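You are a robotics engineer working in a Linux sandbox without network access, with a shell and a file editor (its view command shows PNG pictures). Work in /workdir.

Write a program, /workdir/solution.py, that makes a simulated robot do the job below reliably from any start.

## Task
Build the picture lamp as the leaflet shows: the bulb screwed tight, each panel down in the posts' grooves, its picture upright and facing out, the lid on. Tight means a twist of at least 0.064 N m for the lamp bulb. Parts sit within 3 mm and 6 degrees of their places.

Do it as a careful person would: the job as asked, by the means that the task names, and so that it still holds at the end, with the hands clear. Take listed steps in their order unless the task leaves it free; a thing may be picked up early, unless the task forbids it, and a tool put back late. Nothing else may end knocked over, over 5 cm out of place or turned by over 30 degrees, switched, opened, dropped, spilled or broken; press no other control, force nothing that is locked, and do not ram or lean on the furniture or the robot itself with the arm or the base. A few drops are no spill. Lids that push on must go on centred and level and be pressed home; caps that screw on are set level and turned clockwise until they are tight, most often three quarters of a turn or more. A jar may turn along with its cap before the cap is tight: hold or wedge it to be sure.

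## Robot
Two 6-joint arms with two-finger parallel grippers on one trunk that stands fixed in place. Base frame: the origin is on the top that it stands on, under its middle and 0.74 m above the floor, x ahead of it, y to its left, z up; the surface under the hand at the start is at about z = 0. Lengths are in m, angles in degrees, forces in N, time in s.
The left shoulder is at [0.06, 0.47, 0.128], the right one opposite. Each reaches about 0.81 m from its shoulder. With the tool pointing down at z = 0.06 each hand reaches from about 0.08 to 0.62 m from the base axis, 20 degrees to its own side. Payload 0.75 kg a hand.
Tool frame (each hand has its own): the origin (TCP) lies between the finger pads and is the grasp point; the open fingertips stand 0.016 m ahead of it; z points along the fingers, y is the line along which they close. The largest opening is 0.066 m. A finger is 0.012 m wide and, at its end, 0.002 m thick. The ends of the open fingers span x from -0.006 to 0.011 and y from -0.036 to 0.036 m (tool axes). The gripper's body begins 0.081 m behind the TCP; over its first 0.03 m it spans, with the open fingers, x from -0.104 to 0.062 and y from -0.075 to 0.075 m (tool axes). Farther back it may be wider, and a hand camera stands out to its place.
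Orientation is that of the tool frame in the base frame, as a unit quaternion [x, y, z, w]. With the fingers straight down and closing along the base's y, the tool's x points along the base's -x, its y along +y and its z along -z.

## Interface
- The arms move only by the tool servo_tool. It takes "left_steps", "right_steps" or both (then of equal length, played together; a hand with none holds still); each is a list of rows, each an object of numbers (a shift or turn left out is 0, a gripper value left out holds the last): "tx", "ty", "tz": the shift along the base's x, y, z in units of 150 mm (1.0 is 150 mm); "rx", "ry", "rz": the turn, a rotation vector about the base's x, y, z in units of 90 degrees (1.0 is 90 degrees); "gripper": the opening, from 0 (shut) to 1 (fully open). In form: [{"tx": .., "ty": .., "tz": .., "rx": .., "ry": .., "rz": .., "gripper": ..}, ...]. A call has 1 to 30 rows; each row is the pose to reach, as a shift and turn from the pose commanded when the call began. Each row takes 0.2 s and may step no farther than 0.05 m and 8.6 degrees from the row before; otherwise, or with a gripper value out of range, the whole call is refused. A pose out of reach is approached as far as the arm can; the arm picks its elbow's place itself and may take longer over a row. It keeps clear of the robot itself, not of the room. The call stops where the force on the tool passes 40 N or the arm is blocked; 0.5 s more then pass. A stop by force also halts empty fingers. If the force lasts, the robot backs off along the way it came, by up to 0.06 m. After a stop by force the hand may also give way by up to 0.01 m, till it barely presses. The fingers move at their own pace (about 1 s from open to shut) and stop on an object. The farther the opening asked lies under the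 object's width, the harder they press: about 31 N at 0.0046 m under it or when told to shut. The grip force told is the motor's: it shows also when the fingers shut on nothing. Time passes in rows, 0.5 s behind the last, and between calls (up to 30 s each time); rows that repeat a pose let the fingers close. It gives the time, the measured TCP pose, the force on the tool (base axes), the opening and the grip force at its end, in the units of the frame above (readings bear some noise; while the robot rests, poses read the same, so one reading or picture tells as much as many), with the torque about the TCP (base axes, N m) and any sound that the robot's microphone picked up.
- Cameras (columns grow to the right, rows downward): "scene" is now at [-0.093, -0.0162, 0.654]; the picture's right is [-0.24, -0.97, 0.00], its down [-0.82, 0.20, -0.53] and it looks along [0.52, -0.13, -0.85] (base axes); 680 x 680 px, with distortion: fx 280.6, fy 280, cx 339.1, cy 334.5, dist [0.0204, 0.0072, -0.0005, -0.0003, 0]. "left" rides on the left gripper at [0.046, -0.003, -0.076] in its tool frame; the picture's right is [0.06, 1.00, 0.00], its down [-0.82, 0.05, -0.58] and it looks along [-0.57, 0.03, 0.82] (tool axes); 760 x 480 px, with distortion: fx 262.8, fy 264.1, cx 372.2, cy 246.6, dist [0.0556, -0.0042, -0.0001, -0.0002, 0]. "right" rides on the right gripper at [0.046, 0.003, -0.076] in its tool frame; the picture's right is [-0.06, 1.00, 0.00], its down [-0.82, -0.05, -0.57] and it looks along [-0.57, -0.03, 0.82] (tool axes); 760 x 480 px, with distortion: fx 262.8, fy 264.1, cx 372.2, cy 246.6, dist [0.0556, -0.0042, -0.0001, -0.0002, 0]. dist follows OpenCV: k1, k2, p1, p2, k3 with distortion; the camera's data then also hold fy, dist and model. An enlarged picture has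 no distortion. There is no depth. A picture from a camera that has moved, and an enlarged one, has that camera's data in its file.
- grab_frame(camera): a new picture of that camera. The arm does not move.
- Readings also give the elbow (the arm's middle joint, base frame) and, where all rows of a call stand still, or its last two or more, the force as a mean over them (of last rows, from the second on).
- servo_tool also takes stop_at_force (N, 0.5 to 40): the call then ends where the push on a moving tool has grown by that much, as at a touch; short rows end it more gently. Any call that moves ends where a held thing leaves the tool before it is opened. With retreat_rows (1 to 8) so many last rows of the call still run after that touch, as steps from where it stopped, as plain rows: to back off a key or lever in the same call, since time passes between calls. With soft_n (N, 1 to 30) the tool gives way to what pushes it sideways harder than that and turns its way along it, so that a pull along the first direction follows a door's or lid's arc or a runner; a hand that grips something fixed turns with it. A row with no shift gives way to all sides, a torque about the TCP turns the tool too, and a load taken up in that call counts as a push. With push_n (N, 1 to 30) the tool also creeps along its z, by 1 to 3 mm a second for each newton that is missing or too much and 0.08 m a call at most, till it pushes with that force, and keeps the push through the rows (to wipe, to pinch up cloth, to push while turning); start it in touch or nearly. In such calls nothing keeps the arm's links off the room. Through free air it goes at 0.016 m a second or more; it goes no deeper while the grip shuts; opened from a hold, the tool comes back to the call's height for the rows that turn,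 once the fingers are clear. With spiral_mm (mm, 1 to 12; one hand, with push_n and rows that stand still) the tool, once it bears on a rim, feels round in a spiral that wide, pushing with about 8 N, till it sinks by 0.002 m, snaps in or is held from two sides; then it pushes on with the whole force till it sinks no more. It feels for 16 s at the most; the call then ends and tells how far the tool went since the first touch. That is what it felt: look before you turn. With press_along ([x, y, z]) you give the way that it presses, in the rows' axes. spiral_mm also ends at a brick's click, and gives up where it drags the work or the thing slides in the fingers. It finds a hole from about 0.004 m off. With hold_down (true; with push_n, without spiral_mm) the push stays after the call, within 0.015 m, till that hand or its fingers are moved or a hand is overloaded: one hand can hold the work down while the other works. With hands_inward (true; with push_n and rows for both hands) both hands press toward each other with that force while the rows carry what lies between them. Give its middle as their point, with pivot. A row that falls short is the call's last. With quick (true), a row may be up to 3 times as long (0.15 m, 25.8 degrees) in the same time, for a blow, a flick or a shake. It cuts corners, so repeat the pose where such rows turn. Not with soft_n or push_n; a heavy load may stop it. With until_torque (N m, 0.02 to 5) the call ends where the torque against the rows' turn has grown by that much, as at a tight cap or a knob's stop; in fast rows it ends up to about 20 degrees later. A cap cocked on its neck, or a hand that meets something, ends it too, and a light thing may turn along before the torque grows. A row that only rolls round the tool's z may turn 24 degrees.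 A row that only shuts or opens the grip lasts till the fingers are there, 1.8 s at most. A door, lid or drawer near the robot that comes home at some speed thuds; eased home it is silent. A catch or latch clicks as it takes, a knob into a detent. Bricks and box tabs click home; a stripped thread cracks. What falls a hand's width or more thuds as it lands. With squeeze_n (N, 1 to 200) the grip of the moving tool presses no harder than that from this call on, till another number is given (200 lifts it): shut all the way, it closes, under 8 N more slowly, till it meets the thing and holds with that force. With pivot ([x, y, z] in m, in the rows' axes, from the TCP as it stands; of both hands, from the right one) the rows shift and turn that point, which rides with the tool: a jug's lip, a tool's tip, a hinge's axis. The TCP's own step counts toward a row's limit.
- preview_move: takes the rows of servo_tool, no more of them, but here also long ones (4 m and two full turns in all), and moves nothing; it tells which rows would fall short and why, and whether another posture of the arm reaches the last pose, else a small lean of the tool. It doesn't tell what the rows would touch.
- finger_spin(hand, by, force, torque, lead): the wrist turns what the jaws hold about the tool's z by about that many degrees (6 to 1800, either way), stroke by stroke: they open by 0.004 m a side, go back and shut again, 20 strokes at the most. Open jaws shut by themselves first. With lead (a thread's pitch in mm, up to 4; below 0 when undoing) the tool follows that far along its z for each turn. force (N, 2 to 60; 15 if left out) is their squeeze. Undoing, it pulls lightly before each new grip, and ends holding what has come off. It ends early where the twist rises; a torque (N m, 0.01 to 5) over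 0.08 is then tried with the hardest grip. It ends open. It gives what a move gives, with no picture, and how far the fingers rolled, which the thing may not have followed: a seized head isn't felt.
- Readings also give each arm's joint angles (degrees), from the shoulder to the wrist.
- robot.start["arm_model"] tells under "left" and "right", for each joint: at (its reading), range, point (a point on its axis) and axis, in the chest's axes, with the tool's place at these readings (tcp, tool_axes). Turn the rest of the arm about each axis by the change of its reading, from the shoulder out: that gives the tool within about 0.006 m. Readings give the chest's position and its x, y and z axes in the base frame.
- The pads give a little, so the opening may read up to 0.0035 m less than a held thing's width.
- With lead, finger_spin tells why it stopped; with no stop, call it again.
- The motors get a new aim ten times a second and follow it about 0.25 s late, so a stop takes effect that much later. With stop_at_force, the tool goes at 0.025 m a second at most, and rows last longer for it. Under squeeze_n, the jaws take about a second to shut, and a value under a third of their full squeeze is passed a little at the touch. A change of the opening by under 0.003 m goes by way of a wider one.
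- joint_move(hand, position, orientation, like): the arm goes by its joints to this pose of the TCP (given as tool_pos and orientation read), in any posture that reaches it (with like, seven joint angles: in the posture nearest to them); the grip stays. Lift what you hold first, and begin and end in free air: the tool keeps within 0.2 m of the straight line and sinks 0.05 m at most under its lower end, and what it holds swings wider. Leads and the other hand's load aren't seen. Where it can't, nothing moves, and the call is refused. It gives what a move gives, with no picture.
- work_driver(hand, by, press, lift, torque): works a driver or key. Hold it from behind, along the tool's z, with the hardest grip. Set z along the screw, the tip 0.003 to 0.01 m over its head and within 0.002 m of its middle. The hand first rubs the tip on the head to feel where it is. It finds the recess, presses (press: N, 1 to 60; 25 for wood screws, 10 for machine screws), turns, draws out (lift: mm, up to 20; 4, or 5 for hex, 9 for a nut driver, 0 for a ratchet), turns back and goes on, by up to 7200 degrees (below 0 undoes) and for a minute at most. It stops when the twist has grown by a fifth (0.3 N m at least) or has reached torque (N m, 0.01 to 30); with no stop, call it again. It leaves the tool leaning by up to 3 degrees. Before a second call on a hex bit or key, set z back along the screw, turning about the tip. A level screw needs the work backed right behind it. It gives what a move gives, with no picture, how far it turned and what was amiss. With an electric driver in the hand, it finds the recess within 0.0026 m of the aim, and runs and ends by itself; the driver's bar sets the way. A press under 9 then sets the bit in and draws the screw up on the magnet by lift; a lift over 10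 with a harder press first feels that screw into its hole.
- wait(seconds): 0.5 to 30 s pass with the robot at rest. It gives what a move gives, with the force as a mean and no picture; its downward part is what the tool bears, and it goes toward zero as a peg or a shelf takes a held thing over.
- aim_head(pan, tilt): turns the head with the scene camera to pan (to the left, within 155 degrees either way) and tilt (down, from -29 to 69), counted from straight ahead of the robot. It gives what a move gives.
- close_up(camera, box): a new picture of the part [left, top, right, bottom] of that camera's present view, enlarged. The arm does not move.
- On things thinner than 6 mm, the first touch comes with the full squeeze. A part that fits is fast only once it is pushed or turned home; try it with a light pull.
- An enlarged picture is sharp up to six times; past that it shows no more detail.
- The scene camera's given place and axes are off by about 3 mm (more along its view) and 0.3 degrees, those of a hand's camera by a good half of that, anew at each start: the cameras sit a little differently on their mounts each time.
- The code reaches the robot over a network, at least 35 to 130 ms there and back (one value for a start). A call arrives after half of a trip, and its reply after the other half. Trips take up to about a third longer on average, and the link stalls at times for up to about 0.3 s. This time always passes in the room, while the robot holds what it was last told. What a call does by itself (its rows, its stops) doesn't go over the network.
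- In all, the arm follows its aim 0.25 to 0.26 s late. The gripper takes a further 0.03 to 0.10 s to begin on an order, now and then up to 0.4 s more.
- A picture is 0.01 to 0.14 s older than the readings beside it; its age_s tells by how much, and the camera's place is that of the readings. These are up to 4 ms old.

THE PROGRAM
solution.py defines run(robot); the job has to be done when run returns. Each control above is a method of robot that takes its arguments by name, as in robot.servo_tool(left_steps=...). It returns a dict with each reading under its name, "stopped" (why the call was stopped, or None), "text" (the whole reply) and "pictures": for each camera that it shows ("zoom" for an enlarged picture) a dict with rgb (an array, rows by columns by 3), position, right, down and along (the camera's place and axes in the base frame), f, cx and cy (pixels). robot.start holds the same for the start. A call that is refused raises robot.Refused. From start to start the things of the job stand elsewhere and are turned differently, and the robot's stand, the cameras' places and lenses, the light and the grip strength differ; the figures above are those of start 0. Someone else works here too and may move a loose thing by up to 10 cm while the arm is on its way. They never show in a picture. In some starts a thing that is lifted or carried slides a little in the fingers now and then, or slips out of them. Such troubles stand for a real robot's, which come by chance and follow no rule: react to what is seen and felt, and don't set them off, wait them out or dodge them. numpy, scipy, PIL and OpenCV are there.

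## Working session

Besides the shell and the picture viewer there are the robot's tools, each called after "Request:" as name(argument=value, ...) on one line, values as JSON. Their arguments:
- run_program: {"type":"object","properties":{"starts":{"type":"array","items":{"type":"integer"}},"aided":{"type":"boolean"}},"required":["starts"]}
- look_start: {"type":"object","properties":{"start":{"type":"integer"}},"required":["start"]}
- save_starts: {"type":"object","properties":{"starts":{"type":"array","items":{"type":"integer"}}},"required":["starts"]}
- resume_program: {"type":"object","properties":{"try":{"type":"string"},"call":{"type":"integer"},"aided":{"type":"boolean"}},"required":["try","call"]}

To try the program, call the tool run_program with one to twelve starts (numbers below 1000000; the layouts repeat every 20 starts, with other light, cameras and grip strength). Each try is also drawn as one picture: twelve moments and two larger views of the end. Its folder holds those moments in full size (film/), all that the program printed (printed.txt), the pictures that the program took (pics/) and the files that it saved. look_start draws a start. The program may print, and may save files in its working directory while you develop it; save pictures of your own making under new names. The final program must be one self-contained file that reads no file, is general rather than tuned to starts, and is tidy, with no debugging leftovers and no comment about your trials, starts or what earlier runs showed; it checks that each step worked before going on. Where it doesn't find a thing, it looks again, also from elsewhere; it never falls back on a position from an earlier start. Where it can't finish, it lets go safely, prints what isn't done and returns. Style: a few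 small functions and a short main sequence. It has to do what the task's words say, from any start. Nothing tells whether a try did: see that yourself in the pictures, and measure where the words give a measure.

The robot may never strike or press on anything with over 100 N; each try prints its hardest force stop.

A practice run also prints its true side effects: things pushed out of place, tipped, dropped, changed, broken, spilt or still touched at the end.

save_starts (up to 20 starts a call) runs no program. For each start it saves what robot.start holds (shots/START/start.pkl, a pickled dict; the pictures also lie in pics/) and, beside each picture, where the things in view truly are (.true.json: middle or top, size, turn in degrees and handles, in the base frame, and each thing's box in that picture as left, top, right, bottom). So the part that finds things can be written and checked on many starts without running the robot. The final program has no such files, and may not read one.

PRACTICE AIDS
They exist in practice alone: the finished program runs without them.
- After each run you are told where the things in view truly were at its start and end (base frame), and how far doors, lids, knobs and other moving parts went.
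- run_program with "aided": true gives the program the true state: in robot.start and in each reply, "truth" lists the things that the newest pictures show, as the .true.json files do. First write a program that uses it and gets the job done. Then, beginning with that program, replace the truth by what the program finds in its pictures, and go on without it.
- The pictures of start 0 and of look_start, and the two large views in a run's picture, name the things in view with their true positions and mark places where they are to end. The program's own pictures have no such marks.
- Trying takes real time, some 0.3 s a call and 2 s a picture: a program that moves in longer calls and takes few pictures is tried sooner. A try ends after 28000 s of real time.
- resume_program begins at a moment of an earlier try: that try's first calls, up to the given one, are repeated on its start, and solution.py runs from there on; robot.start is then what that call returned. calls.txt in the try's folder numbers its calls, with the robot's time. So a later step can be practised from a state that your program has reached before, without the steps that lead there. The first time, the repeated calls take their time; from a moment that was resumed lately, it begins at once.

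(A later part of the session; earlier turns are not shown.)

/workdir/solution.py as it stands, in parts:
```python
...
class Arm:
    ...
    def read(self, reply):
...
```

```bash
cd /workdir && sed -n 480,960p good3.py
```

```text
        self.limits = np.radians(model["range"])[[0, 1, 3, 4, 5, 6]]
        self.home = shift(0.22, 0.7 * self.shoulder[1], 0.31) @ DOWN
        # Offsets of the six joints, an error of the arm's stand and a last error that holds only nearby.
        self.errors, self.doubt = np.zeros(18), np.zeros((18, 18))
        self.doubt[:6, :6] = np.diag(np.radians([1.3, 0.8, 0.8, 2.5, 2, 2.5]) ** 2)
        self.doubt[6:12, 6:12], self.doubt[12:, 12:] = spread([7, 7, 3], [0.15, 0.15, 0.5]), LOCAL_ERROR
        self.joints, self.aim, self.way, self.gap = None, None, np.zeros(6), None
        self.held, self.source, self.sighted, self.obstacles = None, None, False, TRUNK.corners()
        self.read(robot.start)
        self.lens = View(robot.start["pictures"][side])
        self.mount, self.table = inverse(self.forward(self.joints)) @ self.lens.pose, wood_tint(self.lens.tints())
        fit = self.lens.fit(self.fingers(), [], self.lens.pose, spread(2, 0.1), 6 * MM, tries=40)
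        self.mount = inverse(self.pose()) @ inverse(fit.move) @ self.lens.pose

    def forward(self, joints):
        waist, shoulder, elbow, twist, wrist, roll = joints
        return (shift(*self.shoulder) @ turn(z=waist) @ turn(y=shoulder) @ shift(*UPPER_ARM)
                @ turn(y=elbow - QUARTER) @ shift(FOREARM) @ turn(twist) @ turn(y=wrist) @ turn(roll)
                @ shift(HAND) @ turn(y=QUARTER))

    def backward(self, pose):
        """The joint angles at which the tool reads as this pose; not numbers if it is out of reach."""
        x, y, z = pose[:3, 3] - HAND * pose[:3, 2] - self.shoulder
        upper, span = length(UPPER_ARM), length([x, y, z])
        if not 0.05 < span < upper + FOREARM:
            return np.full(6, np.nan)
        waist = np.arctan2(y, x)
        elbow = np.arccos((span ** 2 - upper ** 2 - FOREARM ** 2) / (2 * upper * FOREARM)) + BEND
        shoulder = np.arccos(z / span) - np.arccos((span ** 2 + upper ** 2 - FOREARM ** 2) / (2 * span * upper)) - BEND
        rest = inverse(turn(z=waist) @ turn(y=shoulder + elbow - QUARTER)) @ pose @ turn(y=-QUARTER)
        return np.array([waist, shoulder, elbow, np.arctan2(rest[1, 0], -rest[2, 0]),
                         np.arccos(np.clip(rest[0, 0], -1, 1)), np.arctan2(rest[0, 1], rest[0, 2])])

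    def pose(self, joints=None, errors=None):
        """Where the tool truly is at these readings."""
        joints = self.joints if joints is None else joints
        errors = self.errors if errors is None else errors
        return motion(errors[6:12]) @ self.forward(joints + errors[:6]) @ motion(errors[12:])

    def joints_for(self, pose):
        errors = self.errors
        return self.backward(inverse(motion(errors[6:12])) @ pose @ inverse(motion(errors[12:]))) - errors[:6]

    def room(self, joints):
        """The angle left to the nearest joint limit, a stretched elbow or a straight wrist."""
        if np.isnan(joints).any():
            return -1.0
        return min(*(joints - self.limits[:, 0]), *(self.limits[:, 1] - joints),
                   joints[ELBOW] - 27 * DEG, joints[WRIST] - 12 * DEG, 110 * DEG - abs(joints[TWIST]))

    @staticmethod
    def lag(joints):
        """How far each joint sags under the arm's weight, and how far friction keeps it behind."""
        shoulder, elbow = joints[SHOULDER], joints[ELBOW]
        lever = length(UPPER_ARM) * np.sin(shoulder + BEND) + FOREARM * np.sin(shoulder + elbow)
        return (np.radians([0, 3.35 * lever - 0.25, 0.43, 0, 0, 0]),
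                np.radians([0.15, 1.8 * lever + 0.33, 0.48, 0.18, 0.2, 0.2]))

    def read(self, reply):
        pose = shift(*reply[self.side + "_tool_pos"])
        pose[:3, :3] = Rotation.from_quat(reply[self.side + "_orientation"]).as_matrix()
        joints = self.backward(pose)
        if self.joints is not None:
            keep = np.r_[np.ones(12), np.full(6, np.exp(-length(joints - self.joints) / 2))]
            self.errors, self.doubt = self.errors * keep, self.doubt * np.outer(keep, keep)
            self.doubt[12:, 12:] += LOCAL_ERROR * (1.01 - keep[-1] ** 2)
        self.joints, self.gap = joints, reply[self.side + "_finger_gap"]
        return reply

    def restate(self, joints):
        """Goes to these joint angles by an absolute order, after which the commanded pose is known."""
        self.aim, self.way = joints - self.lag(joints)[0], np.zeros(6)
        pose = self.forward(self.aim)
        self.read(self.robot.joint_move(hand=self.side, position=pose[:3, 3].tolist(),
                                        orientation=Rotation.from_matrix(pose[:3, :3]).as_quat().tolist()))

    def send(self, aims, gap=None, **options):
        """Plays rows of commanded joint angles."""
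        for first in range(0, len(aims), 30):
            batch, start = aims[first:first + 30], self.forward(self.aim)
            rows = [dict(zip(ROW_KEYS, (offset(self.forward(aim), start) / ROW_UNITS).tolist())) for aim in batch]
            if gap is not None:
                rows[0]["gripper"] = float(min(gap / WIDEST, 1))
            reply = self.read(self.robot.servo_tool(**{self.side + "_steps": rows}, **options))
            self.aim = batch[-1]
            if reply["stopped"]:
                self.aim = self.joints
                raise Trouble(f"the {self.side} arm was stopped: {reply['stopped']}")

    def follow(self, path, gap=None, rest=True):
        """Leads each joint along the path by its lag; at rest, no joint is left straining against friction."""
        aims, last = [], self.joints
        for joints in path:
            sag, friction = self.lag(joints)
            self.way = np.clip(self.way + (joints - last) / (0.15 * DEG), -1, 1)
            aims.append(joints - sag + friction * self.way)
            last = joints
        if rest:
            aims += [aims[-1]] * 2 + [last - sag]
            self.way = np.zeros(6)
        self.send(aims, gap)

    def line(self, goal, step):
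        """Joint angles along the straight way to the goal."""
        start = self.pose()
        way = offset(goal, start)
        count = int(max(length(way[:3]) / step, length(way[3:]) / (5 * DEG))) + 1
        path = [self.joints_for(about(shift(*start[:3, 3]), way * share) @ start)
                for share in np.arange(1, count + 1) / count]
        if min(map(self.room, path)) < -4 * DEG:
            raise Trouble(f"the {self.side} arm does not reach there")
        path = np.unwrap([self.joints, *path], axis=0)[1:]
        return list(np.clip(path, *(self.limits + [DEG, -DEG]).T))

    def swing(self, start, end):
        """Joint angles from start to end, evenly and with a soft beginning and end."""
        poses = [self.forward(joints) for joints in np.linspace(start, end, 9)]
        ways = np.array([offset(b, a) for a, b in zip(poses, poses[1:])])
        count = int(8 * max(length(ways[:, :3]).max() / 0.03, length(ways[:, 3:]).max() / (7 * DEG))) + 1
        steps = np.cumsum([0.4] + [1] * count + [0.4])
        return [start + (end - start) * share for share in steps / steps[-1]]

    def above(self, pose, level=OVER_PARTS):
        """The pose, raised till the hand and its load are over the level, and leaning as the reach needs."""
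        corners = np.vstack([body.corners() for body in self.hand(pose, 0)])
        lowest = corners[:, 2].min()
        pivot = shift(*corners[corners[:, 2] < lowest + 0.02, :2].mean(0), lowest)
        axis = np.cross(pose[:3, 3] - self.shoulder, UP)
        for lean in np.arange(15) * 3 * DEG:
            raised = shift(z=max(0, level - lowest)) @ about(pivot, np.r_[0, 0, 0, axis / length(axis) * lean]) @ pose
            if self.joints_for(raised)[ELBOW] > 38 * DEG:
                break
        return raised

    def hand(self, pose, gap):
        """The bodies of the hand at this pose, and its load."""
        return [Body("palm", PALM, pose), *self.fingers(pose, gap), *self.load(pose)]

    def clearance(self, pose, gap, points):
        near = points[length(points - pose[:3, 3]) < 0.22]
        return min(body.shape.distances(carry(inverse(body.pose), near)).min(initial=1)
                   for body in self.hand(pose, gap))

    def move(self, goal, step=0.012, gap=None):
        self.follow(self.line(goal, step), gap)

    def routes(self, start, end):
        """Ways from start to end: low or over the leaflets, with the wrist's roll on the way, first or last."""
        high = [self.joints_for(self.above(self.pose(joints), OVER_CARDS)) for joints in (start, end)]
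        for first, last in [(start, end), high] if min(map(self.room, high)) > 0 else [(start, end)]:
            roll = np.eye(6)[ROLL] * (last - first)
            for between in (first, first + roll, last - roll):
                stops = [start, first, between, last, end]
                legs = [self.swing(a, b) for a, b in zip(stops, stops[1:]) if length(b - a) > 1e-3]
                yield sum(legs, []) or [end]

    def travel(self, goal, gap=None):
        """Goes up, and to the pose above the goal by a way that keeps clear of the trunk and the leaflets."""
        up, end = self.line(self.above(self.pose()), 0.02), self.joints_for(self.above(goal))
        if self.room(end) < -4 * DEG:
            raise Trouble(f"the {self.side} arm does not reach there")
        end = np.clip(end, *(self.limits + [2 * DEG, -2 * DEG]).T)

        def clear(path):
            return min(self.clearance(self.pose(joints), gap or self.gap, self.obstacles) for joints in path)

        enough = min(0.03, clear([up[-1], end]) - 2 * MM)
        route = max(self.routes(up[-1], end), key=lambda path: min(enough, clear(path)))
        self.follow(up, rest=False)
        self.follow(route, gap)
        if abs(self.joints - end).max() > 2 * DEG:
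            self.restate(end)

    def rest(self):
        if length(offset(self.home, self.pose())[:3]) > 0.05:
            self.travel(self.home)

    def grip(self, gap, **options):
        self.send([self.aim] * 2, gap, **options)

    def fingers(self, pose=None, gap=None):
        pose, gap = self.pose() if pose is None else pose, self.gap if gap is None else gap
        return [Body("finger", FINGER, pose @ np.diag([1, side, 1, 1]) @ shift(y=gap / 2), 1.5 * MM)
                for side in (1, -1)]

    def load(self, pose=None):
        """What the fingers hold, in the base frame."""
        return [self.held.at((self.pose() if pose is None else pose) @ self.held.pose)] if self.held else []

    def look(self, bodies, reach):
        """An enlarged picture of the bodies from this hand's camera."""
        self.lens.pose = self.pose() @ self.mount
        points = self.lens.outline(bodies, self.fingers())[0]
        if len(points) == 0:
            raise Trouble(f"the {bodies[0].name} is out of sight")
        window = self.lens.crop(points, reach)
        low = np.rint(self.lens.centre - window.centre).astype(int)
        box = np.r_[low, low + window.size].tolist()
        view = View(self.robot.close_up(camera=self.side, box=box)["pictures"]["zoom"])
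        view.pose = self.lens.pose
        return view

    def pose_doubt(self):
        """How the true pose hangs on the errors, and its covariance, in the tool's axes."""
        back = inverse(self.pose())
        slopes = np.array([six_of(back @ self.pose(errors=self.errors + 1e-5 * axis)) for axis in np.eye(18)]).T / 1e-5
        return slopes, slopes @ self.doubt @ slopes.T

    def learn(self, fit, doubt):
        """Takes the hand's share of a seeming motion as its error; gives the share of the things seen."""
        before, gain = self.pose(), self.doubt @ self.pose_doubt()[0].T @ inverse(doubt)
        self.errors = self.errors + gain @ six_of(inverse(motion(fit.six)))
        self.doubt = self.doubt - gain @ (doubt - inverse(inverse(doubt) + fit.knowledge)) @ gain.T
        return self.pose() @ inverse(before) @ fit.move

    def sight(self, bodies, others, doubt, colours=()):
        """Fits the bodies in a new picture; their doubt is given in the tool's axes."""
        blur = np.sqrt(recast(doubt, self.pose(), bodies[0].pose).diagonal()[:2].max())
        best = None
        for wide, enough in ((1, 0.68), (2, 0.55), (4, 0)):
            reach = min(np.clip(3 * blur, 6 * MM, 0.04) * (1 + wide) / 2, 0.06)
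            view = self.look(bodies, reach / 2)
            if colours:
                view.keep_to(colours, self.table)
            tries = 120 if wide > 1 else 16 if reach < 0.012 else 40
            fit = view.fit(bodies, [*others, *self.fingers()], self.pose(), wide ** 2 * doubt, reach, tries)
            if best is None or fit.found > max(best.found + 0.05, 0.55):
                best = fit
            if best.found > enough:
                break
        if best.found < 0.45:
            raise Missing(f"the {bodies[0].name} is not where it was expected")
        return best

    def grooves(self, post, others):
        """The post's pose, turned about its axis till its grooves lie as a new picture shows them."""
        view, others = self.look([post], 0.015), [*others, *self.fingers()]
        seen, _ = view.match([[post.at(post.pose @ pose)] for pose in around(np.eye(4), 36)], 0.015, others)
        expected = shift(*offset(seen.pose, post.pose)[:3]) @ post.pose
        poses = [pose @ quarter for pose in (seen.pose, expected) for quarter in around(np.eye(4))]
        fits = [view.refine([post.at(pose)], others, pose, spread(1, 1), np.zeros(6), 4) for pose in poses]
        proofs = [(fit.found - 0.45) * fit.points for fit in fits]
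        yaw = yaw_of(inverse(post.pose) @ poses[np.argmax(proofs)])
        return post.pose @ turn(z=yaw if max(proofs) > 0 else 0)

    def check_load(self):
        """Makes sure that the part is still held, and sees how it sits in the fingers; gives its seeming pose."""
        kind = self.held.shape
        if not kind.width / 4 < self.gap < kind.width + 4 * MM:
            name, self.held = self.held.name, None
            raise Trouble(f"the {name} is not in the fingers")
        rays = self.held.corners() - self.mount[:3, 3]
        ray = max(rays, key=lambda ray: ray[0] / ray[2])  # to the corner that shows farthest out
        foot_shows = kind is not PANEL or ray[2] > rays[:, 2].mean()
        six = self.sight(self.load(), [], spread([2, 0.5, 2], np.multiply(kind.play, [1, foot_shows, 1]))).six
        self.held.pose = seeming = motion(six) @ self.held.pose
        if kind is PANEL and six[2] < 0:  # edge-on, a sliver of its face makes it look thicker and so nearer
            self.held.pose = shift(*ray / ray[2] * -six[2]) @ seeming
        return seeming

    def without_elbow(self, goal):
        """The joint angles that bring the load nearest to the goal with the elbow as it is."""
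        joints, free = self.joints.copy(), np.delete(np.eye(6), ELBOW, axis=0)
        weights = np.array([1, 1, 1, 0.01, 0.01, 0.1])
        for _ in range(3):
            here = self.pose(joints) @ self.held.pose
            slopes = np.array([offset(self.pose(joints + 1e-5 * axis) @ self.held.pose, here) for axis in free]) / 1e-5
            joints += np.linalg.lstsq((slopes * weights).T, offset(goal, here) * weights, rcond=None)[0] @ free
        return joints

    def hover(self, goal, height):
        """Brings the load to where a turn of the shoulder alone lowers it by height onto the goal."""
        joints = self.joints_for(goal @ inverse(self.held.pose))
        if self.room(joints) < -4 * DEG:
            raise Trouble(f"the {self.side} arm does not reach there")
        joints[SHOULDER] -= height / length(goal[:2, 3] - self.shoulder[:2])
        self.move(self.pose(joints))

    def dip(self, goal, slack):
        """Lines the load up with the light joints, then lowers it just past the goal with the shoulder."""
        for _ in range(5):
            wanted = self.without_elbow(goal)
            dipped = np.where(np.arange(6) == SHOULDER, wanted, self.joints)
            miss = offset(goal, self.pose(dipped) @ self.held.pose)
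            if length([*miss[:2], 0.04 * miss[5]]) < slack:
                break
            sag, friction = self.lag(self.joints)
            aim = self.joints + wanted - dipped - sag
            self.send([aim + friction * np.clip((wanted - dipped) / (0.08 * DEG), -1, 1)] * 3 + [aim])
        way = np.eye(6)[SHOULDER] * (self.without_elbow(goal) - self.joints + 0.5 * DEG)
        self.follow([self.joints + way * share for share in (0.25, 0.5, 0.75, 1)])


# ---------------------------------------------------------------- finding the parts

AREA, CELL = np.array([[0.0, -0.48], [0.58, 0.48]]), 4 * MM
GRID = np.stack(np.meshgrid(*(np.arange(*ends, CELL) for ends in AREA.T), 0.0, indexing="ij"), -1)[:, :, 0]


def overview(robot, camera, zoom):
    """The work area as one picture, put together from enlarged parts of the camera's view."""
    whole = robot.grab_frame(camera=camera)["pictures"][camera]
    plain, side = View(whole), len(whole["rgb"]) // zoom
    pixels = np.clip(plain.project(block(*AREA.T, (0, 0.06))), 0, plain.size)
    low, high = pixels.min(0), pixels.max(0)
    focal, centre = zoom * whole["f"], zoom * (plain.centre - low)
    rgb = np.zeros((*np.int32(zoom * (high - low))[::-1], 3), np.uint8)
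    for left, top in itertools.product(*(np.linspace(a, b - side, int((b - a) / (side - 8)) + 1).astype(int).tolist()
                                         for a, b in zip(low, high))):
        tile = robot.close_up(camera=camera, box=[left, top, left + side, top + side])["pictures"]["zoom"]
        scale = focal / tile["f"]
        place = np.c_[scale * np.eye(2), centre - scale * np.array([tile["cx"], tile["cy"]])]
        cv2.warpAffine(np.uint8(tile["rgb"]), place, rgb.shape[1::-1], rgb, borderMode=cv2.BORDER_TRANSPARENT)
    return View(dict(whole, rgb=rgb, f=focal, fy=focal, cx=centre[0], cy=centre[1], dist=None))


def hand_views(arm):
    """Views from the raised hand, from near to far; what the fingers hide in one shows in another."""
    for x, lean in ((0.09, 0), (0.12, 10), (0.16, 20)):
        arm.travel(shift(x, 0.4 * arm.shoulder[1], 0.35) @ turn(y=-lean * DEG) @ DOWN, WIDEST)
        view = overview(arm.robot, arm.side, 3)
        view.pose = arm.pose() @ arm.mount
        yield view
    arm.rest()


class Survey:
    """Searches a view of the table: places by their colours first, then poses by their edges."""

    def __init__(self, view):
        self.view = view
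        table = wood_tint(self.sample(view.tints(), GRID))
        self.colours = np.uint8(np.argmin([*view.unlikeness(table).values()], axis=0))

    def sample(self, picture, points):
        pixels = np.clip(np.rint(self.view.project(points)), 0, self.view.size - 1).astype(int)
        return picture[pixels[..., 1], pixels[..., 0]]

    def has(self, colour, points):
        return self.sample(self.colours, points) == list(COLOURS).index(colour)

    def likeness(self, name, places, attitude):
        """How well the colours suit the part, standing so at these places."""
        kind, colour = PARTS[name]

        def share(wanted, points):
            return self.has(wanted, places[..., None, :] + carry(attitude, points * MM)).mean(-1)

        air = kind.air[abs(kind.air[:, :2] @ attitude[2, :2]) < 12]
        alone = 1 - np.maximum(share(colour, air), 0.7 * share("white", air))
        return share(colour, kind.skin) * alone * (share(*kind.badge) if kind.badge else 1)

    def suits(self, bodies):
        """How well the colours and the edges suit these bodies together."""
        points, normals = self.view.outline(bodies)
        miss, clear = self.view.edges_near(self.view.project(points), normals, 2)
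        panels = [self.has(PARTS[body.name][1], carry(body.pose, PANEL.skin * MM)).mean()
                  for body in bodies if body.shape is PANEL]
        return np.mean(clear * (abs(miss) < 2)) + sum(panels)

    def places(self, name, attitudes, count=5):
        """The likeliest places of the part in one of these attitudes, other than far to the camera's side."""
        kind, colour = PARTS[name]
        cards = sum(self.cards(), np.zeros(GRID.shape[:2], np.uint8))
        ahead = abs(GRID[..., 1] - self.view.pose[1, 3]) < 0.75 * self.view.pose[2, 3]
        places = GRID[ahead & (cv2.erode(cards, np.ones((7, 7))) == 0)]
        places = places[self.has(colour, places[:, None] + carry(attitudes[0], kind.skin[::5] * MM)).mean(-1) > 0.1]
        some = attitudes[::len(attitudes) // 13 + 1]
        score = np.max([self.likeness(name, places, attitude) for attitude in some], axis=0)
        for _ in range(count):
            if score.max(initial=0) > 0.2:
                yield places[score.argmax()]
                score[length(places - places[score.argmax()]) < 0.025] = 0

    def claim(self, body):
        """Marks the body's pixels as explained."""
        for piece in body.shape.pieces:
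            hull = cv2.convexHull(np.int32(self.view.project(carry(body.pose, piece))))
            cv2.fillConvexPoly(self.colours, hull, len(COLOURS))
            cv2.polylines(self.colours, [hull], True, len(COLOURS), 5)

    def finds(self, name, fallen):
        """What may be the part, among the things not yet explained: scores and bodies."""
        kind = PARTS[name][0]
        for attitudes, odds in [(kind.standing, 1)] + ([(kind.lying, 0.7)] if fallen and kind.lying else []):
            for place in self.places(name, attitudes, 3 if kind is POST else 5):
                body, found = self.view.match([[part(name, shift(*place) @ pose)] for pose in attitudes], 0.01)
                score = found * self.likeness(name, np.zeros(3), body.pose)
                if score > (0.45 if name == "white panel" else 0.33):
                    yield score * odds, self.facing(body) if kind is PANEL else body

    def facing(self, panel):
        """The panel, turned so that its x points the way its picture faces: that side is darker in the middle."""
        patches = [block((0,), ys, range(40, 61, 2)) * MM for ys in (range(-8, 9), (-27, -26, 26, 27))]
        middle, rim = (np.median(self.sample(self.view.rgb, carry(panel.pose, patch)).sum(1)) for patch in patches)
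        front_seen = carry(inverse(panel.pose), self.view.pose[:3, 3])[0] > 0
        return panel if front_seen == (middle < 0.85 * rim) else panel.at(panel.pose @ turn(z=np.pi))

    def free(self, leaving):
        """The cells that show the bare table, or one of the bodies that will leave."""
        cells, leaving = GRID.reshape(-1, 3), [part(body.name, body.pose, 3 * MM) for body in leaving]
        free = self.has("table", cells) | ~self.view.shows(cells, leaving)
        return (free & self.view.shows(cells, [])).reshape(GRID.shape[:2])

    def cards(self):
        """For each large white patch, which is a leaflet standing on the table, the cells in it."""
        white = cv2.morphologyEx(np.uint8(self.has("white", GRID)), cv2.MORPH_OPEN, np.ones((3, 3)))
        outlines = cv2.findContours(white, cv2.RETR_EXTERNAL, cv2.CHAIN_APPROX_SIMPLE)[0]
        return [cv2.fillConvexPoly(0 * white, cv2.convexHull(outline), 1)
                for outline in outlines if cv2.contourArea(outline) * CELL ** 2 > 0.005]

    def fences(self):
        """Points on fences around the leaflets. One that shows its print leans back."""
        for card in self.cards():
            rim = GRID[card > cv2.erode(card, np.ones((3, 3)), borderValue=0)]
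            lean = 0.2 if self.has("red", GRID[card > 0]).mean() > 0.04 else 0
            for height in (0.04, 0.08, 0.12, 0.16, 0.2):
                yield rim + height * np.array([lean, 0, 1])


def claim(surveys, bodies):
    for survey, body in itertools.product(surveys, bodies):
        survey.claim(body)


def find(surveys, name, fallen=False, doubted=()):
    """The part as it shows best in any of the surveys; None if it does not show. Doubted poses come last."""
    finds = [(score * 0.7 ** body.count_in(doubted), body)
             for survey in surveys for score, body in survey.finds(name, fallen)]
    if not finds:
        return None
    best = max(finds, key=lambda entry: entry[0])[1]
    claim(surveys, [best])
    return best


def free_room(surveys, leaving, staying):
    """For each cell of the table, the distance to the nearest thing other than the bodies that will leave."""
    free = np.any([survey.free(leaving) for survey in surveys], axis=0)
    for corner in np.vstack([NOTHING, *(body.corners() for body in staying)]):
        free &= length(GRID[..., :2] - corner[:2]) > 8 * MM
    return CELL * cv2.distanceTransform(cv2.medianBlur(np.uint8(free), 3), cv2.DIST_L2, 5)


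# ---------------------------------------------------------------- the bench

RESTING = spread([2, 2, 0.3], [0.1, 0.1, 1])
SURVEYED = spread([4, 4, 2], [1, 1, 2])
NEARBY = spread(1.5, 0.6)
SEATED = spread([0.25, 0.25, 0.9], [0.5, 0.5, 1])
Plan = collections.namedtuple("Plan", "cost arm grip goal")


class Bench:
    """The two arms, the lamp as far as it is built, and the parts that are still loose."""

    def __init__(self, robot):
        self.robot, self.arms = robot, [Arm(robot, side) for side in ("left", "right")]
        self.has_head = "head pan, tilt" in robot.start
        self.arm, self.place = None, None  # the arm at work, and the lamp's pose
        self.built, self.pending = [part("base", np.eye(4))], None  # seated or on its way, in the lamp's frame
        self.loose, self.doubted, self.room = [], [], None
        self.screwed, self.twists = 0.0, []  # how far the bulb was turned, and against what twists

    def lamp(self, place=None):
        return [body.at((self.place if place is None else place) @ body.pose) for body in self.built]

    def seats(self, kind):
        return [body.pose for body in self.built if body.shape is kind]

    def at_hand(self, name):
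        """The leftmost loose part of this name among those that gave the least trouble; None if there is none."""
        return min((body for body in self.loose if body.name == name), default=None,
                   key=lambda body: (body.count_in(self.doubted), -body.pose[1, 3]))

    def beside(self, body):
        """All parts but this one."""
        return [other for other in self.loose + self.lamp()[body.shape is BASE:] if other is not body]

    def views(self):
        """Sets of views of the table: from the head, if there is one, then from the empty hands."""
```

```bash
cd /workdir && sed -n 960,1471p good3.py
```

```text
        """Sets of views of the table: from the head, if there is one, then from the empty hands."""
        for arm in self.arms:
            arm.rest()
        for pan, tilt in [(0, 62), (25, 50)] if self.has_head else []:
            self.robot.aim_head(pan=pan, tilt=tilt)
            yield [overview(self.robot, "scene", 4)]
        yield [view for arm in self.arms if not arm.held for view in hand_views(arm)]

    def match_lamp(self, survey):
        """The lamp's base, sought around its last place, and the share of the lamp's edges that show there."""
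        choices = [self.lamp(self.place @ turn(z=yaw)) for yaw in np.radians(range(-45, 45, 3))]
        base, found = survey.view.match(choices, 0.13)
        if len(self.built) > 2 and found:
            places = [base.pose @ quarter for quarter in around(np.eye(4))]
            place = max(places, key=lambda place: round(survey.suits(self.lamp(place)), 2))
            base, found = survey.view.match([self.lamp(place)], 0.01)
        return base, found

    def find_lamp(self, surveys):
        if len(self.built) == 1:
            base = find(surveys, "base")
            if base or self.place is None:
                return base and base.pose
        base, found = max(map(self.match_lamp, surveys), key=lambda match: match[1])
        if found < 0.4:
            return None
        claim(surveys, self.lamp(base.pose))
        return base.pose

    def survey(self, needed=()):
        """Finds the lamp and the loose parts anew, and looks on from elsewhere till it and the needed ones show."""
        missing, again = ["base", "lid", *PANELS, *["post"] * 4, "bulb"], self.place is not None
        for body in self.built + [arm.held for arm in self.arms if arm.held]:
            missing.remove(body.name)
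        self.loose, seen = [], False
        for number, views in enumerate(self.views()):
            surveys = [Survey(view) for view in views]
            place = self.find_lamp(surveys)
            claim(surveys, self.loose)
            for name in list(missing):
                if body := find(surveys, name, again, self.doubted):
                    self.loose.append(body)
                    missing.remove(name)
            if place is not None and not seen:
                self.place, seen = shift(*place[:2, 3]) @ turn(z=yaw_of(place)), True
                self.room = free_room(surveys, self.lamp(), self.loose)
            if number == 0:
                fences = [fence for survey in surveys for fence in survey.fences()]
                for arm in self.arms:
                    arm.obstacles = np.vstack([TRUNK.corners(), *fences])
            if seen and all(map(self.at_hand, needed)):
                return
        lost = next(name for name in needed if not self.at_hand(name)) if seen else "base"
        raise Trouble(f"the {lost} is nowhere to be seen")

    def sight_lamp(self, arm, others=()):
        """Sees where the lamp is, and with that where the hand truly is."""
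        doubt = arm.pose_doubt()[1] + recast(RESTING, self.place, arm.pose())
        fit = arm.sight(self.lamp(), [*others, *arm.load()], doubt)
        self.place = arm.learn(fit, doubt) @ self.place

    def inspect(self, arm, others=(), turns=(0, -30, 30, -60, 60)):
        """Looks at the lamp aslant, from the arm's own side or turned from there by one of these degrees."""
        x, y = self.place[:2, 3] - arm.shoulder[:2]
        poses = [arm.above(shift(*self.place[:2, 3], height) @ turn(z=yaw) @ DOWN @ shift(0.08))
                 for height in (0.18, 0.245) for yaw in np.arctan2(y, x) + np.radians(turns)]
        arm.travel(min(poses, key=lambda pose: max(0.6, awkwardness(arm, pose, WIDEST))), WIDEST)
        self.sight_lamp(arm, others)

    def call(self, arm):
        """Gives the middle of the table to this arm. A new arm first learns its errors from the lamp."""
        for other in self.arms:
            if other is not arm:
                other.rest()
        self.arm = arm
        if not arm.sighted:
            self.inspect(arm)
            self.inspect(arm, turns=np.sign(arm.shoulder[1]) * np.array([80, 50, -50, -80]))
            arm.sighted = True

    def take_bearings(self):
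        """With no head, the lamp's place is rough at first: it is moved to where the arms see it, on average."""
        for count, arm in enumerate(self.arms, 1):
            if not arm.sighted:
                arm.doubt[6:12, 6:12] += spread([25, 25, 0], [0, 0, 3])
                self.call(arm)
                drift = arm.errors[6:12] * [1, 1, 0, 0, 0, 1] / count
                self.place = motion(-drift) @ self.place
                for other in self.arms[:count]:
                    other.errors[6:12] = six_of(motion(-drift) @ motion(other.errors[6:12]))

    def plan(self, body, goals, grips=None):
        """The hand, the grip and the index of the goal with which the body is best carried; None if there is none."""
        kind, plans = body.shape, []
        points = np.vstack([NOTHING, *(other.corners() for other in self.beside(body))])
        for arm, grip in itertools.product(self.arms, grips or grips_for(body)):
            start = body.pose @ grip
            cost = 35 * (1 + start[2, 2])
            if kind is PANEL:  # where it leans toward the hand's camera, its top hides its foot
                cost += max(25 * grip[2, 0], -2 * grip[2, 0])
            cost += sum(awkwardness(arm, shift(z=height) @ start, kind.opening, points) for height in (0, 0.045))
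            for index, goal in enumerate(goals):
                if cost < min((plan.cost for plan in plans), default=np.inf):
                    ends = [shift(z=height) @ goal @ grip for height in (0, kind.depth + 0.01)]
                    plans.append(Plan(cost + sum(awkwardness(arm, end, kind.opening, points) for end in ends),
                                      arm, grip, index))
        return min((plan for plan in plans if plan.cost < np.inf), key=lambda plan: plan.cost, default=None)

    def cost(self, bodies, goals):
        """What it costs to bring each of the bodies to its goal."""
        plans = [self.plan(body, [goal]) for body, goal in zip(bodies, goals) if body]
        return sum(plan.cost if plan else 1000 for plan in plans)

    def panels_cost(self, place, first):
        return self.cost(map(self.at_hand, PANELS), [place @ seat for seat in around(first)])

    def posts_cost(self, place):
        posts = sorted((body for body in self.loose if body.shape is POST), key=lambda body: body.pose[1, 3])
        return self.cost(posts, sorted((place @ seat for seat in around(SEATS[POST])), key=lambda goal: goal[1, 3]))

    def spots(self, yaw):
        """The two best places for a lamp turned so, by the room there and the arms' reach, with their costs."""
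        places = GRID[self.room > 0.055]

        def points(local):
            return places[:, None] + carry(turn(z=yaw), local * MM)

        def span(local):
            return np.max([length(points(local) - arm.shoulder * [1, 1, 0]).max(1) for arm in self.arms], axis=0)

        cells = np.rint((points(block(*[np.linspace(-54, 54, 7)] * 2, (0,)))[..., :2] - AREA[0]) / CELL).astype(int)
        room = self.room[tuple(np.clip(cells, 0, np.array(self.room.shape) - 1).T)].min(0)
        cramp = (np.maximum(0.022 - room, 0) / 0.006) ** 2 + 100 * (room < 7 * MM)
        strains = [(0.13 - length(points(ring(45, 0, 8))).min(1)) / 0.015,
                   (span(ring(41.5, 0, 4)) - 0.5) / 0.02, (span(square(40, 0)) - 0.53) / 0.02]
        costs = cramp + (np.maximum(strains, 0) ** 2).sum(0) / 2
        for _ in range(min(2, len(places))):
            best = costs.argmin()
            yield costs[best], shift(*places[best]) @ turn(z=yaw)
            costs[length(places - places[best]) < 0.03] += 1000

    def work_spot(self):
        """The free place at which the arms best reach the lamp's corners and sides, clear of the trunk."""
        spots = sorted((spot for yaw in range(0, 90, 15) for spot in self.spots(yaw * DEG)), key=lambda spot: spot[0])
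        least, best = np.inf, self.place
        for cost, place in spots:
            if cost < least:
                cost += self.posts_cost(place) + min(self.panels_cost(place, first) for first in around(SEATS[PANEL]))
                if cost < least:
                    least, best = cost, place
        return best


def grips_on(height, yaws, leans=(0, -12, 12, -22, 22, -32, 32), back=0):
    """Poses of the tool, in a part's frame, with the pads' middle line through its axis at that height."""
    return [shift(z=height) @ turn(z=yaw) @ DOWN @ turn(y=lean * DEG) @ shift(-2.5 * MM, 0, -back)
            for lean in leans for yaw in yaws]


def grips_for(body):
    """The ways to hold the body. One that has fallen over is taken aslant, with the very tips of the fingers."""
    kind = body.shape
    if tilt_of(body.pose) < 45 * DEG:
        return grips_on(kind.grip, kind.grips)
    level = np.arctan2(body.pose[2, 1], body.pose[2, 0])
    level = level if kind is BULB else level - wrap(level, QUARTER)
    return grips_on(kind.grip - 5 * MM, (level, level + np.pi), (50, 56, 62, 68), 0.02 - kind.width / 2)


def awkwardness(arm, pose, gap, parts=NOTHING):
    """What it costs to have the hand at this pose: near the arm's limits, points of parts, or tall things."""
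    room = arm.room(arm.joints_for(pose))
    if room <= 0:
        return np.inf
    clear = min(arm.clearance(pose, gap, parts), carry(pose, PALM.corners)[:, 2].min())
    shares = np.array([room / (20 * DEG), clear / 0.02, arm.clearance(pose, gap, arm.obstacles) / 0.035])
    return np.maximum(0, 1 - shares) ** 2 @ [2, 3, 3] if shares.min() > 0 else np.inf


# ---------------------------------------------------------------- handling

def locate(bench, arm, body, doubt):
    """Sees where the body is, by its own colours, before it is picked up."""
    others = bench.beside(body) + ([Body("rack", RACK, body.pose)] if body.shape is PANEL else [])
    colours = [PARTS[body.name][1], *(body.shape.badge or ())[:1]]
    body.pose = arm.sight([body], others, doubt, colours).move @ body.pose


def approach(bench, arm, body, grip):
    """Brings the open hand high over the body and looks at it."""
    pose = body.pose @ grip
    if body.shape is PANEL:  # from straight above, only its edge would show
        pose = min((pose @ shift(y=side) for side in (-0.045, 0.045)), key=lambda aside: abs(aside[0, 3] - 0.25))
    arm.travel(shift(z=0.05) @ pose, min(WIDEST, body.shape.width + 0.04))
    if body.shape is POST:
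        body.pose = arm.grooves(body, bench.beside(body))
    locate(bench, arm, body, arm.pose_doubt()[1] + recast(SURVEYED, body.pose, arm.pose()))


def pick(bench, arm, body, grip):
    """Looks at the body from near by, grips it and lifts it clear."""
    kind = body.shape
    arm.move(shift(z=0.045) @ body.pose @ grip, gap=kind.opening)
    locate(bench, arm, body, recast(NEARBY, body.pose, arm.pose()))
    for _ in range(3):
        arm.move(body.pose @ grip, 7 * MM)
        if length(offset(body.pose @ grip, arm.pose())[:3] * [1, 1, 0.5]) < 1.5 * MM:
            break
    arm.grip(0)
    if not max(kind.width / 4, kind.width - 4 * MM) < arm.gap < kind.width + 2 * MM:
        raise Trouble(f"the fingers did not get the {body.name}")
    miss = six_of(inverse(arm.pose()) @ body.pose @ grip)
    arm.held, arm.source = body.at(motion(miss * [1, 0, 1, 0, 1, 0]) @ inverse(grip)), body.pose
    bench.loose = [other for other in bench.loose if other is not body]
    arm.follow(arm.line(shift(z=0.035) @ arm.pose(), 8 * MM), rest=False)


def take(bench, body, goals, grips=None):
    """Takes the body up with the hand and grip that suit one of the goals; gives that plan."""
    bench.doubted.append(body)
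    for _ in range(2):
        plan, expected = bench.plan(body, goals, grips), body.pose
        if plan is None:
            raise Trouble(f"no hand can bring the {body.name} to its place")
        bench.call(plan.arm)
        approach(bench, plan.arm, body, plan.grip)
        if length(offset(body.pose, expected)[3:]) < 15 * DEG:
            break
    pick(bench, plan.arm, body, plan.grip)
    bench.doubted.pop()
    return plan


def lower(arm, goal, height, step):
    """Lowers the load to this height over the goal; gives the height at which it stays."""
    arm.move(shift(z=height) @ goal @ inverse(arm.held.pose), step)
    return arm.load()[0].pose[2, 3] - goal[2, 3]


def release(arm):
    """Takes the strain off the arm, opens the fingers and draws them up."""
    arm.follow([arm.joints])
    arm.grip(arm.held.shape.opening)
    arm.held = None
    arm.follow(arm.line(shift(z=0.035) @ arm.pose(), 8 * MM), rest=False)


def set_down(arm, goal):
    """Stands the load at the goal and lets go; gives the pose in which it was left."""
    arm.travel(goal @ inverse(arm.held.pose))
    with contextlib.suppress(Missing):
        arm.check_load()
    lower(arm, goal, 0.025, 0.015)
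    lower(arm, goal, -6 * MM, 4 * MM)
    pose = arm.load()[0].pose
    release(arm)
    return pose


def line_up(bench, arm, mouth):
    """Carries the load over the mouth of its seat by sight. The lid hides the lamp, so it looks from beside it."""
    kind, pose = arm.held.shape, bench.place @ mouth @ inverse(arm.held.pose)
    if kind is LID:
        pose = min((arm.above(pose @ shift(-0.015, side)) for side in (-0.115, 0.115)),
                   key=lambda pose: awkwardness(arm, pose, arm.gap))
    arm.travel(pose)
    arm.check_load()
    bench.sight_lamp(arm)
    if kind is LID:
        arm.travel(bench.place @ mouth @ inverse(arm.held.pose))
    arm.hover(bench.place @ mouth, 0.013 if kind is PANEL else 0.008)
    seeming = arm.check_load()
    if kind is not LID:
        bench.sight_lamp(arm)
    return seeming


def has_swung(bench, arm, before):
    """Sees whether the load has swung about the fingertips, as a panel does that catches with one corner."""
    view, others = arm.look(arm.load(), 0.01), bench.lamp() + arm.fingers()
    swings = {angle: about(shift(z=0.012), [0, 0, 0, 0, angle * DEG, 0]) for angle in range(-24, 25)}

    def score(angle):
        body = arm.held.at(arm.pose() @ swings[angle] @ before)
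        fit = view.refine([body], others, arm.pose(), spread(0.4, 0.3), np.zeros(6), 6)
        return fit.found + fit.weakest - 0.25 * (abs(angle) > 2)

    best = max(swings, key=score)
    if abs(best) > 2:
        arm.held.pose = swings[best] @ arm.held.pose
    return abs(best) > 2


def insert(bench, arm, seat):
    """Lowers the load into its seat. Where it sticks, it is lifted and aimed anew, at last a little aside."""
    name, kind = arm.held.name, arm.held.shape
    bench.pending = part(name, seat)
    for aside in [(0, 0)] * 3 + list(ring(1.2 * MM, 0, 4)[:, :2]):
        mouth = seat @ shift(*aside, kind.depth)
        seeming = line_up(bench, arm, mouth)
        arm.dip(bench.place @ mouth, 0.6 * MM if kind is PANEL else 0.9 * MM)
        height = lower(arm, bench.place @ seat, kind.depth - 0.013, 3 * MM)
        if kind is PANEL and has_swung(bench, arm, seeming) or height > max(kind.depth / 2, kind.depth - 8 * MM):
            continue
        for enough in (3 * MM, 0.015):
            height = lower(arm, bench.place @ seat, -6 * MM, 5 * MM)
            if height < enough:
                return release(arm)
    raise Trouble(f"the {name} does not go in")


def settle(bench, arm):
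    """Looks whether the pending part sits in its seat. If so it counts as built; if it shows askew, as loose."""
    body = part(bench.pending.name, bench.place @ bench.pending.pose, 3 * MM)
    bench.call(arm)
    bench.inspect(arm, [body])
    body.pose = bench.place @ bench.pending.pose
    try:
        fit = arm.sight([body], bench.lamp(), recast(SEATED, body.pose, arm.pose()))
    except Missing:
        return False
    pose = fit.move @ body.pose
    height = pose[2, 3] - body.pose[2, 3]
    if height < -5 * MM or body.shape is PANEL and fit.found < 0.68:
        return False
    bench.loose = [other for other in bench.loose if length(other.middle() - body.middle()) > 0.025]
    if height > 4 * MM or tilt_of(pose) > (2.5 if body.shape is LID else 5) * DEG:
        bench.loose.append(body.at(pose))
        return False
    bench.built, bench.pending = [*bench.built, bench.pending], None
    return True


def fetch(bench, name, seats):
    """Has a hand hold the part; gives the arm and the handiest of these seats."""
    goals = [bench.place @ seat for seat in seats]
    for arm in bench.arms:
        if arm.held:
            costs = [awkwardness(arm, goal @ inverse(arm.held.pose), arm.gap) for goal in goals]
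            if min(costs) < 6:
                return arm, seats[np.argmin(costs)]
            set_down(arm, arm.source)
    if not bench.at_hand(name):
        bench.survey([name])
    if not bench.plan(bench.at_hand(name), goals):
        set_out(bench, 0.03)
    plan = take(bench, bench.at_hand(name), [bench.place @ seat for seat in seats])
    return plan.arm, seats[plan.goal]


def build_in(bench, name, seats):
    """Puts the part into one of these seats, unless an earlier attempt has left it there, and sees that it sits."""
    if bench.pending and not any(arm.held for arm in bench.arms) and settle(bench, bench.arm):
        return
    arm, seat = fetch(bench, name, seats)
    insert(bench, arm, seat)
    if not settle(bench, arm):
        raise Trouble(f"the {name} does not sit right")


# ---------------------------------------------------------------- the steps

STROKE_ROWS, STROKE_STEP = 26, 6 * DEG
PITCH, LOOSE_TURNS = 2.9 * MM, 800 * DEG
WRIST_STIFFNESS, TIGHT_TWIST = 10.4, 0.12  # N m per radian; N m beyond the twist of the free run
ATTEMPTS = 4


def set_out(bench, slack=0.01):
    """Stands the base where both arms can work on it, unless it is within slack of that place."""
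    spot = bench.work_spot()
    goals = [spot @ pose for pose in around(np.eye(4))]
    if min(length(offset(goal, bench.place) * [1, 1, 0, 0, 0, 0.06]) for goal in goals) < slack:
        return
    height = max([BASE.grip] + [seat[2, 3] + BULB.grip for seat in bench.seats(BULB)])
    plan = take(bench, bench.lamp()[0], goals, grips_on(height, BASE.grips))
    pose = set_down(plan.arm, goals[plan.goal])
    bench.place = shift(*pose[:2, 3]) @ turn(z=yaw_of(pose))
    bench.inspect(plan.arm)


def stroke(bench, arm, path):
    """Turns the gripped bulb along the path, pressing the base onto the table; tells whether the twist has risen."""
    sag, friction = arm.lag(arm.joints)
    press = np.eye(6)[SHOULDER] * (friction + 0.8 * DEG) + np.eye(6)[ELBOW] * 0.6 * DEG
    aims = list(np.array(path) - path[0] + arm.joints - sag + press)[1:]
    rows = len(aims) // 2 if bench.screwed < LOOSE_TURNS else 2
    for first in range(0, len(aims), rows):
        arm.send(aims[first:first + rows])
        bench.screwed += rows * STROKE_STEP
        bench.twists.append((arm.aim - arm.joints)[ROLL] * WRIST_STIFFNESS)
        if min(bench.twists[-2:]) > np.median(bench.twists[:16]) + TIGHT_TWIST:
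            return True
    return False


def screw_tight(bench):
    """Turns the bulb clockwise, stroke by stroke, till it is tight; then sees that it has gone all the way down."""
    arm, bulb = bench.arm, bench.built[1]

    def poses(first):
        axis = shift(*(bench.place @ bulb.pose)[:3, 3])
        return [axis @ grip for grip in grips_on(BULB.grip, first - STROKE_STEP * np.arange(STROKE_ROWS + 1), [0])]

    start = min(np.radians(range(-180, 180, 15)),
                key=lambda yaw: sum(awkwardness(arm, pose, BULB.opening) for pose in poses(yaw)) - np.sin(yaw))
    arm.travel(poses(start)[0], BULB.opening)
    for _ in range(12):
        bench.sight_lamp(arm)
        arm.move(poses(start)[0])
        arm.grip(0)
        if arm.gap < BULB.width - 4 * MM:
            raise Trouble("the fingers did not get the bulb")
        path = [arm.joints_for(pose) for pose in poses(start)]
        tight = stroke(bench, arm, path)
        arm.follow([arm.joints])
        arm.grip(BULB.opening)
        bulb.pose = shift(z=max(TIGHT_BULB[2, 3], SEATS[BULB][2, 3] - PITCH * bench.screwed / (2 * np.pi)))
        if tight:
            return check_bulb(bench, arm)
        arm.follow([joints for joints in path[::-1] if joints[ROLL] < arm.joints[ROLL]] or path[:1])
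    raise Trouble("the bulb does not come tight")


def check_bulb(bench, arm):
    """A bulb that is cocked in its thread would be tight too, but it would stand high."""
    bench.inspect(arm)
    base, bulb = bench.lamp()[0], part("bulb", bench.place @ TIGHT_BULB)
    pose = arm.sight([bulb], [base], recast(SEATED, bulb.pose, arm.pose())).move @ bulb.pose
    if pose[2, 3] > bulb.pose[2, 3] + 4 * MM:
        raise Trouble("the bulb is stuck above its seat")
    bench.built[1].pose = TIGHT_BULB


def stand_post(bench):
    """Stands a post in the leftmost free hole, its grooves toward its neighbours."""
    free = [seat for seat in around(SEATS[POST]) if not any(np.allclose(seat, other) for other in bench.seats(POST))]
    post = bench.at_hand("post")
    upright = post and tilt_of(post.pose) < 45 * DEG and not bench.pending
    build_in(bench, "post", [max(free, key=lambda seat: (bench.place @ seat)[1, 3])] if upright else free)


def slide_panel(bench, index):
    """Slides a panel in. The first one takes the side that suits all four best; the others follow it."""
    if index:
        seats = [around(bench.seats(PANEL)[0])[index]]
    elif bench.arm.held:
        seats = around(SEATS[PANEL])
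    else:
        seats = [min(around(SEATS[PANEL]), key=lambda first: bench.panels_cost(bench.place, first))]
    build_in(bench, PANELS[index], seats)


def look_over(bench):
    """Brings the hands up and to rest, and looks over the table."""
    for arm in bench.arms:
        if arm.held and arm.gap < arm.held.shape.width / 4:
            arm.held = None
        if arm.aim is None:
            arm.restate(arm.joints_for(arm.above(arm.pose(), OVER_CARDS + 0.02)))
        else:
            arm.grip(None if arm.held else min(WIDEST, arm.gap + 0.012))
            arm.travel(arm.pose())
            arm.restate(arm.joints)
        if arm.held and arm.held.shape is BASE:
            set_down(arm, arm.source)
    needed = ["bulb", "post", *PANELS, "lid"] if bench.place is None else []
    if not (bench.has_head or all(arm.sighted for arm in bench.arms)):
        bench.survey()
        bench.take_bearings()
    bench.survey(needed)


def persist(bench, step):
    """Tries the step, after each failure from a new look at the table; tells whether it was done."""
    for attempt in range(ATTEMPTS):
        try:
            if attempt and step is not look_over:
                look_over(bench)
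            step(bench)
            return True
        except (Trouble, bench.robot.Refused) as trouble:
            print("Trouble:", trouble)
    return False


def clear_hands(bench):
    """Puts back what is still held and takes the hands away."""
    for arm in bench.arms:
        if arm.held:
            set_down(arm, arm.source)
        elif arm.gap < WIDEST - 0.012:
            arm.grip(arm.gap + 0.012)
        arm.rest()


STEPS = [("finding the parts", look_over),
         ("setting out the base", set_out),
         ("setting the bulb in", lambda bench: build_in(bench, "bulb", around(SEATS[BULB], 12))),
         ("screwing the bulb tight", screw_tight),
         *((f"post {number}", stand_post) for number in (1, 2, 3, 4)),
         *((f"the {name}", functools.partial(slide_panel, index=index)) for index, name in enumerate(PANELS)),
         ("the lid", lambda bench: build_in(bench, "lid", around(SEATS[LID])))]


def run(robot):
    bench = Bench(robot)
    left = list(STEPS)
    while left and persist(bench, left[0][1]):
        left.pop(0)
    persist(bench, clear_hands)
    print("Not done: " + ", ".join(label for label, _ in left) if left else "The lamp is built.")
```

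```bash
cd /workdir && cp good3.py solution.py && python -c "import ast;ast.parse(open('solution.py').read())"
```

```text
(no output)
```

Request:
run_program(starts=[307])

```text
start 307: the program ran to its end; ended at 830 s after 592 calls; force stops 0; side effects: none; picture: runs/046_start307/film.png
truly, at the start (base frame, m): lamp base middle [0.338, -0.069, 0.022], turned 163.0 degrees; corner post middle [0.24, -0.229, 0.053], turned 90.0 degrees; corner post middle [0.24, -0.276, 0.053], turned 0.0 degrees; corner post middle [0.24, -0.323, 0.053], turned -90.0 degrees; white picture panel middle [0.371, 0.06, 0.044], turned -90.0 degrees; yellow picture panel middle [0.241, 0.165, 0.044], turned -90.0 degrees; blue picture panel middle [0.241, 0.06, 0.044], turned -90.0 degrees; green picture panel middle [0.371, 0.165, 0.044], turned -90.0 degrees; lamp lid middle [0.096, -0.238, 0.021], turned -71.0 degrees; lamp bulb middle [0.324, -0.237, 0.033], turned 136.0 degrees; leaflet middle [0.543, -0.019, 0.133], turned -87.0 degrees; wiring chart middle [0.47, -0.496, 0.098], turned 0.0 degrees; sun gear middle [0.32, 0.395, 0.028], turned -90.0 degrees; gearbox crank middle [0.41, 0.4, 0.016], turned -20.0 degrees; planet gear middle [0.298, 0.459, 0.009], turned -68.0 degrees
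truly, at the end (base frame, m): lamp base middle [0.165, 0.002, 0.022], turned 102.0 degrees; corner post middle [0.197, 0.049, 0.062], turned 12.0 degrees; corner post middle [0.118, 0.033, 0.062], turned 101.0 degrees; corner post middle [0.213, -0.03, 0.062], turned -78.0 degrees; corner post middle [0.134, -0.046, 0.062], turned -168.0 degrees; white picture panel middle [0.206, 0.01, 0.067], turned 102.0 degrees; yellow picture panel middle [0.157, 0.042, 0.067], turned -168.0 degrees; blue picture panel middle [0.125, -0.007, 0.067], turned -78.0 degrees; green picture panel middle [0.174, -0.039, 0.067], turned 12.0 degrees; lamp lid middle [0.166, 0.002, 0.123], turned -78.0 degrees; lamp bulb middle [0.165, 0.002, 0.06], turned 133.0 degrees; shaft cap middle [0.24, 0.405, 0.006], turned 0.0 degrees; sun gear middle [0.32, 0.395, 0.028], turned -90.0 degrees; planet gear middle [0.298, 0.459, 0.009], turned -68.0 degrees; planet gear middle [0.232, 0.479, 0.009], turned -68.0 degrees; gearbox crank middle [0.41, 0.4, 0.016], turned -20.0 degrees
The lamp is built.
```

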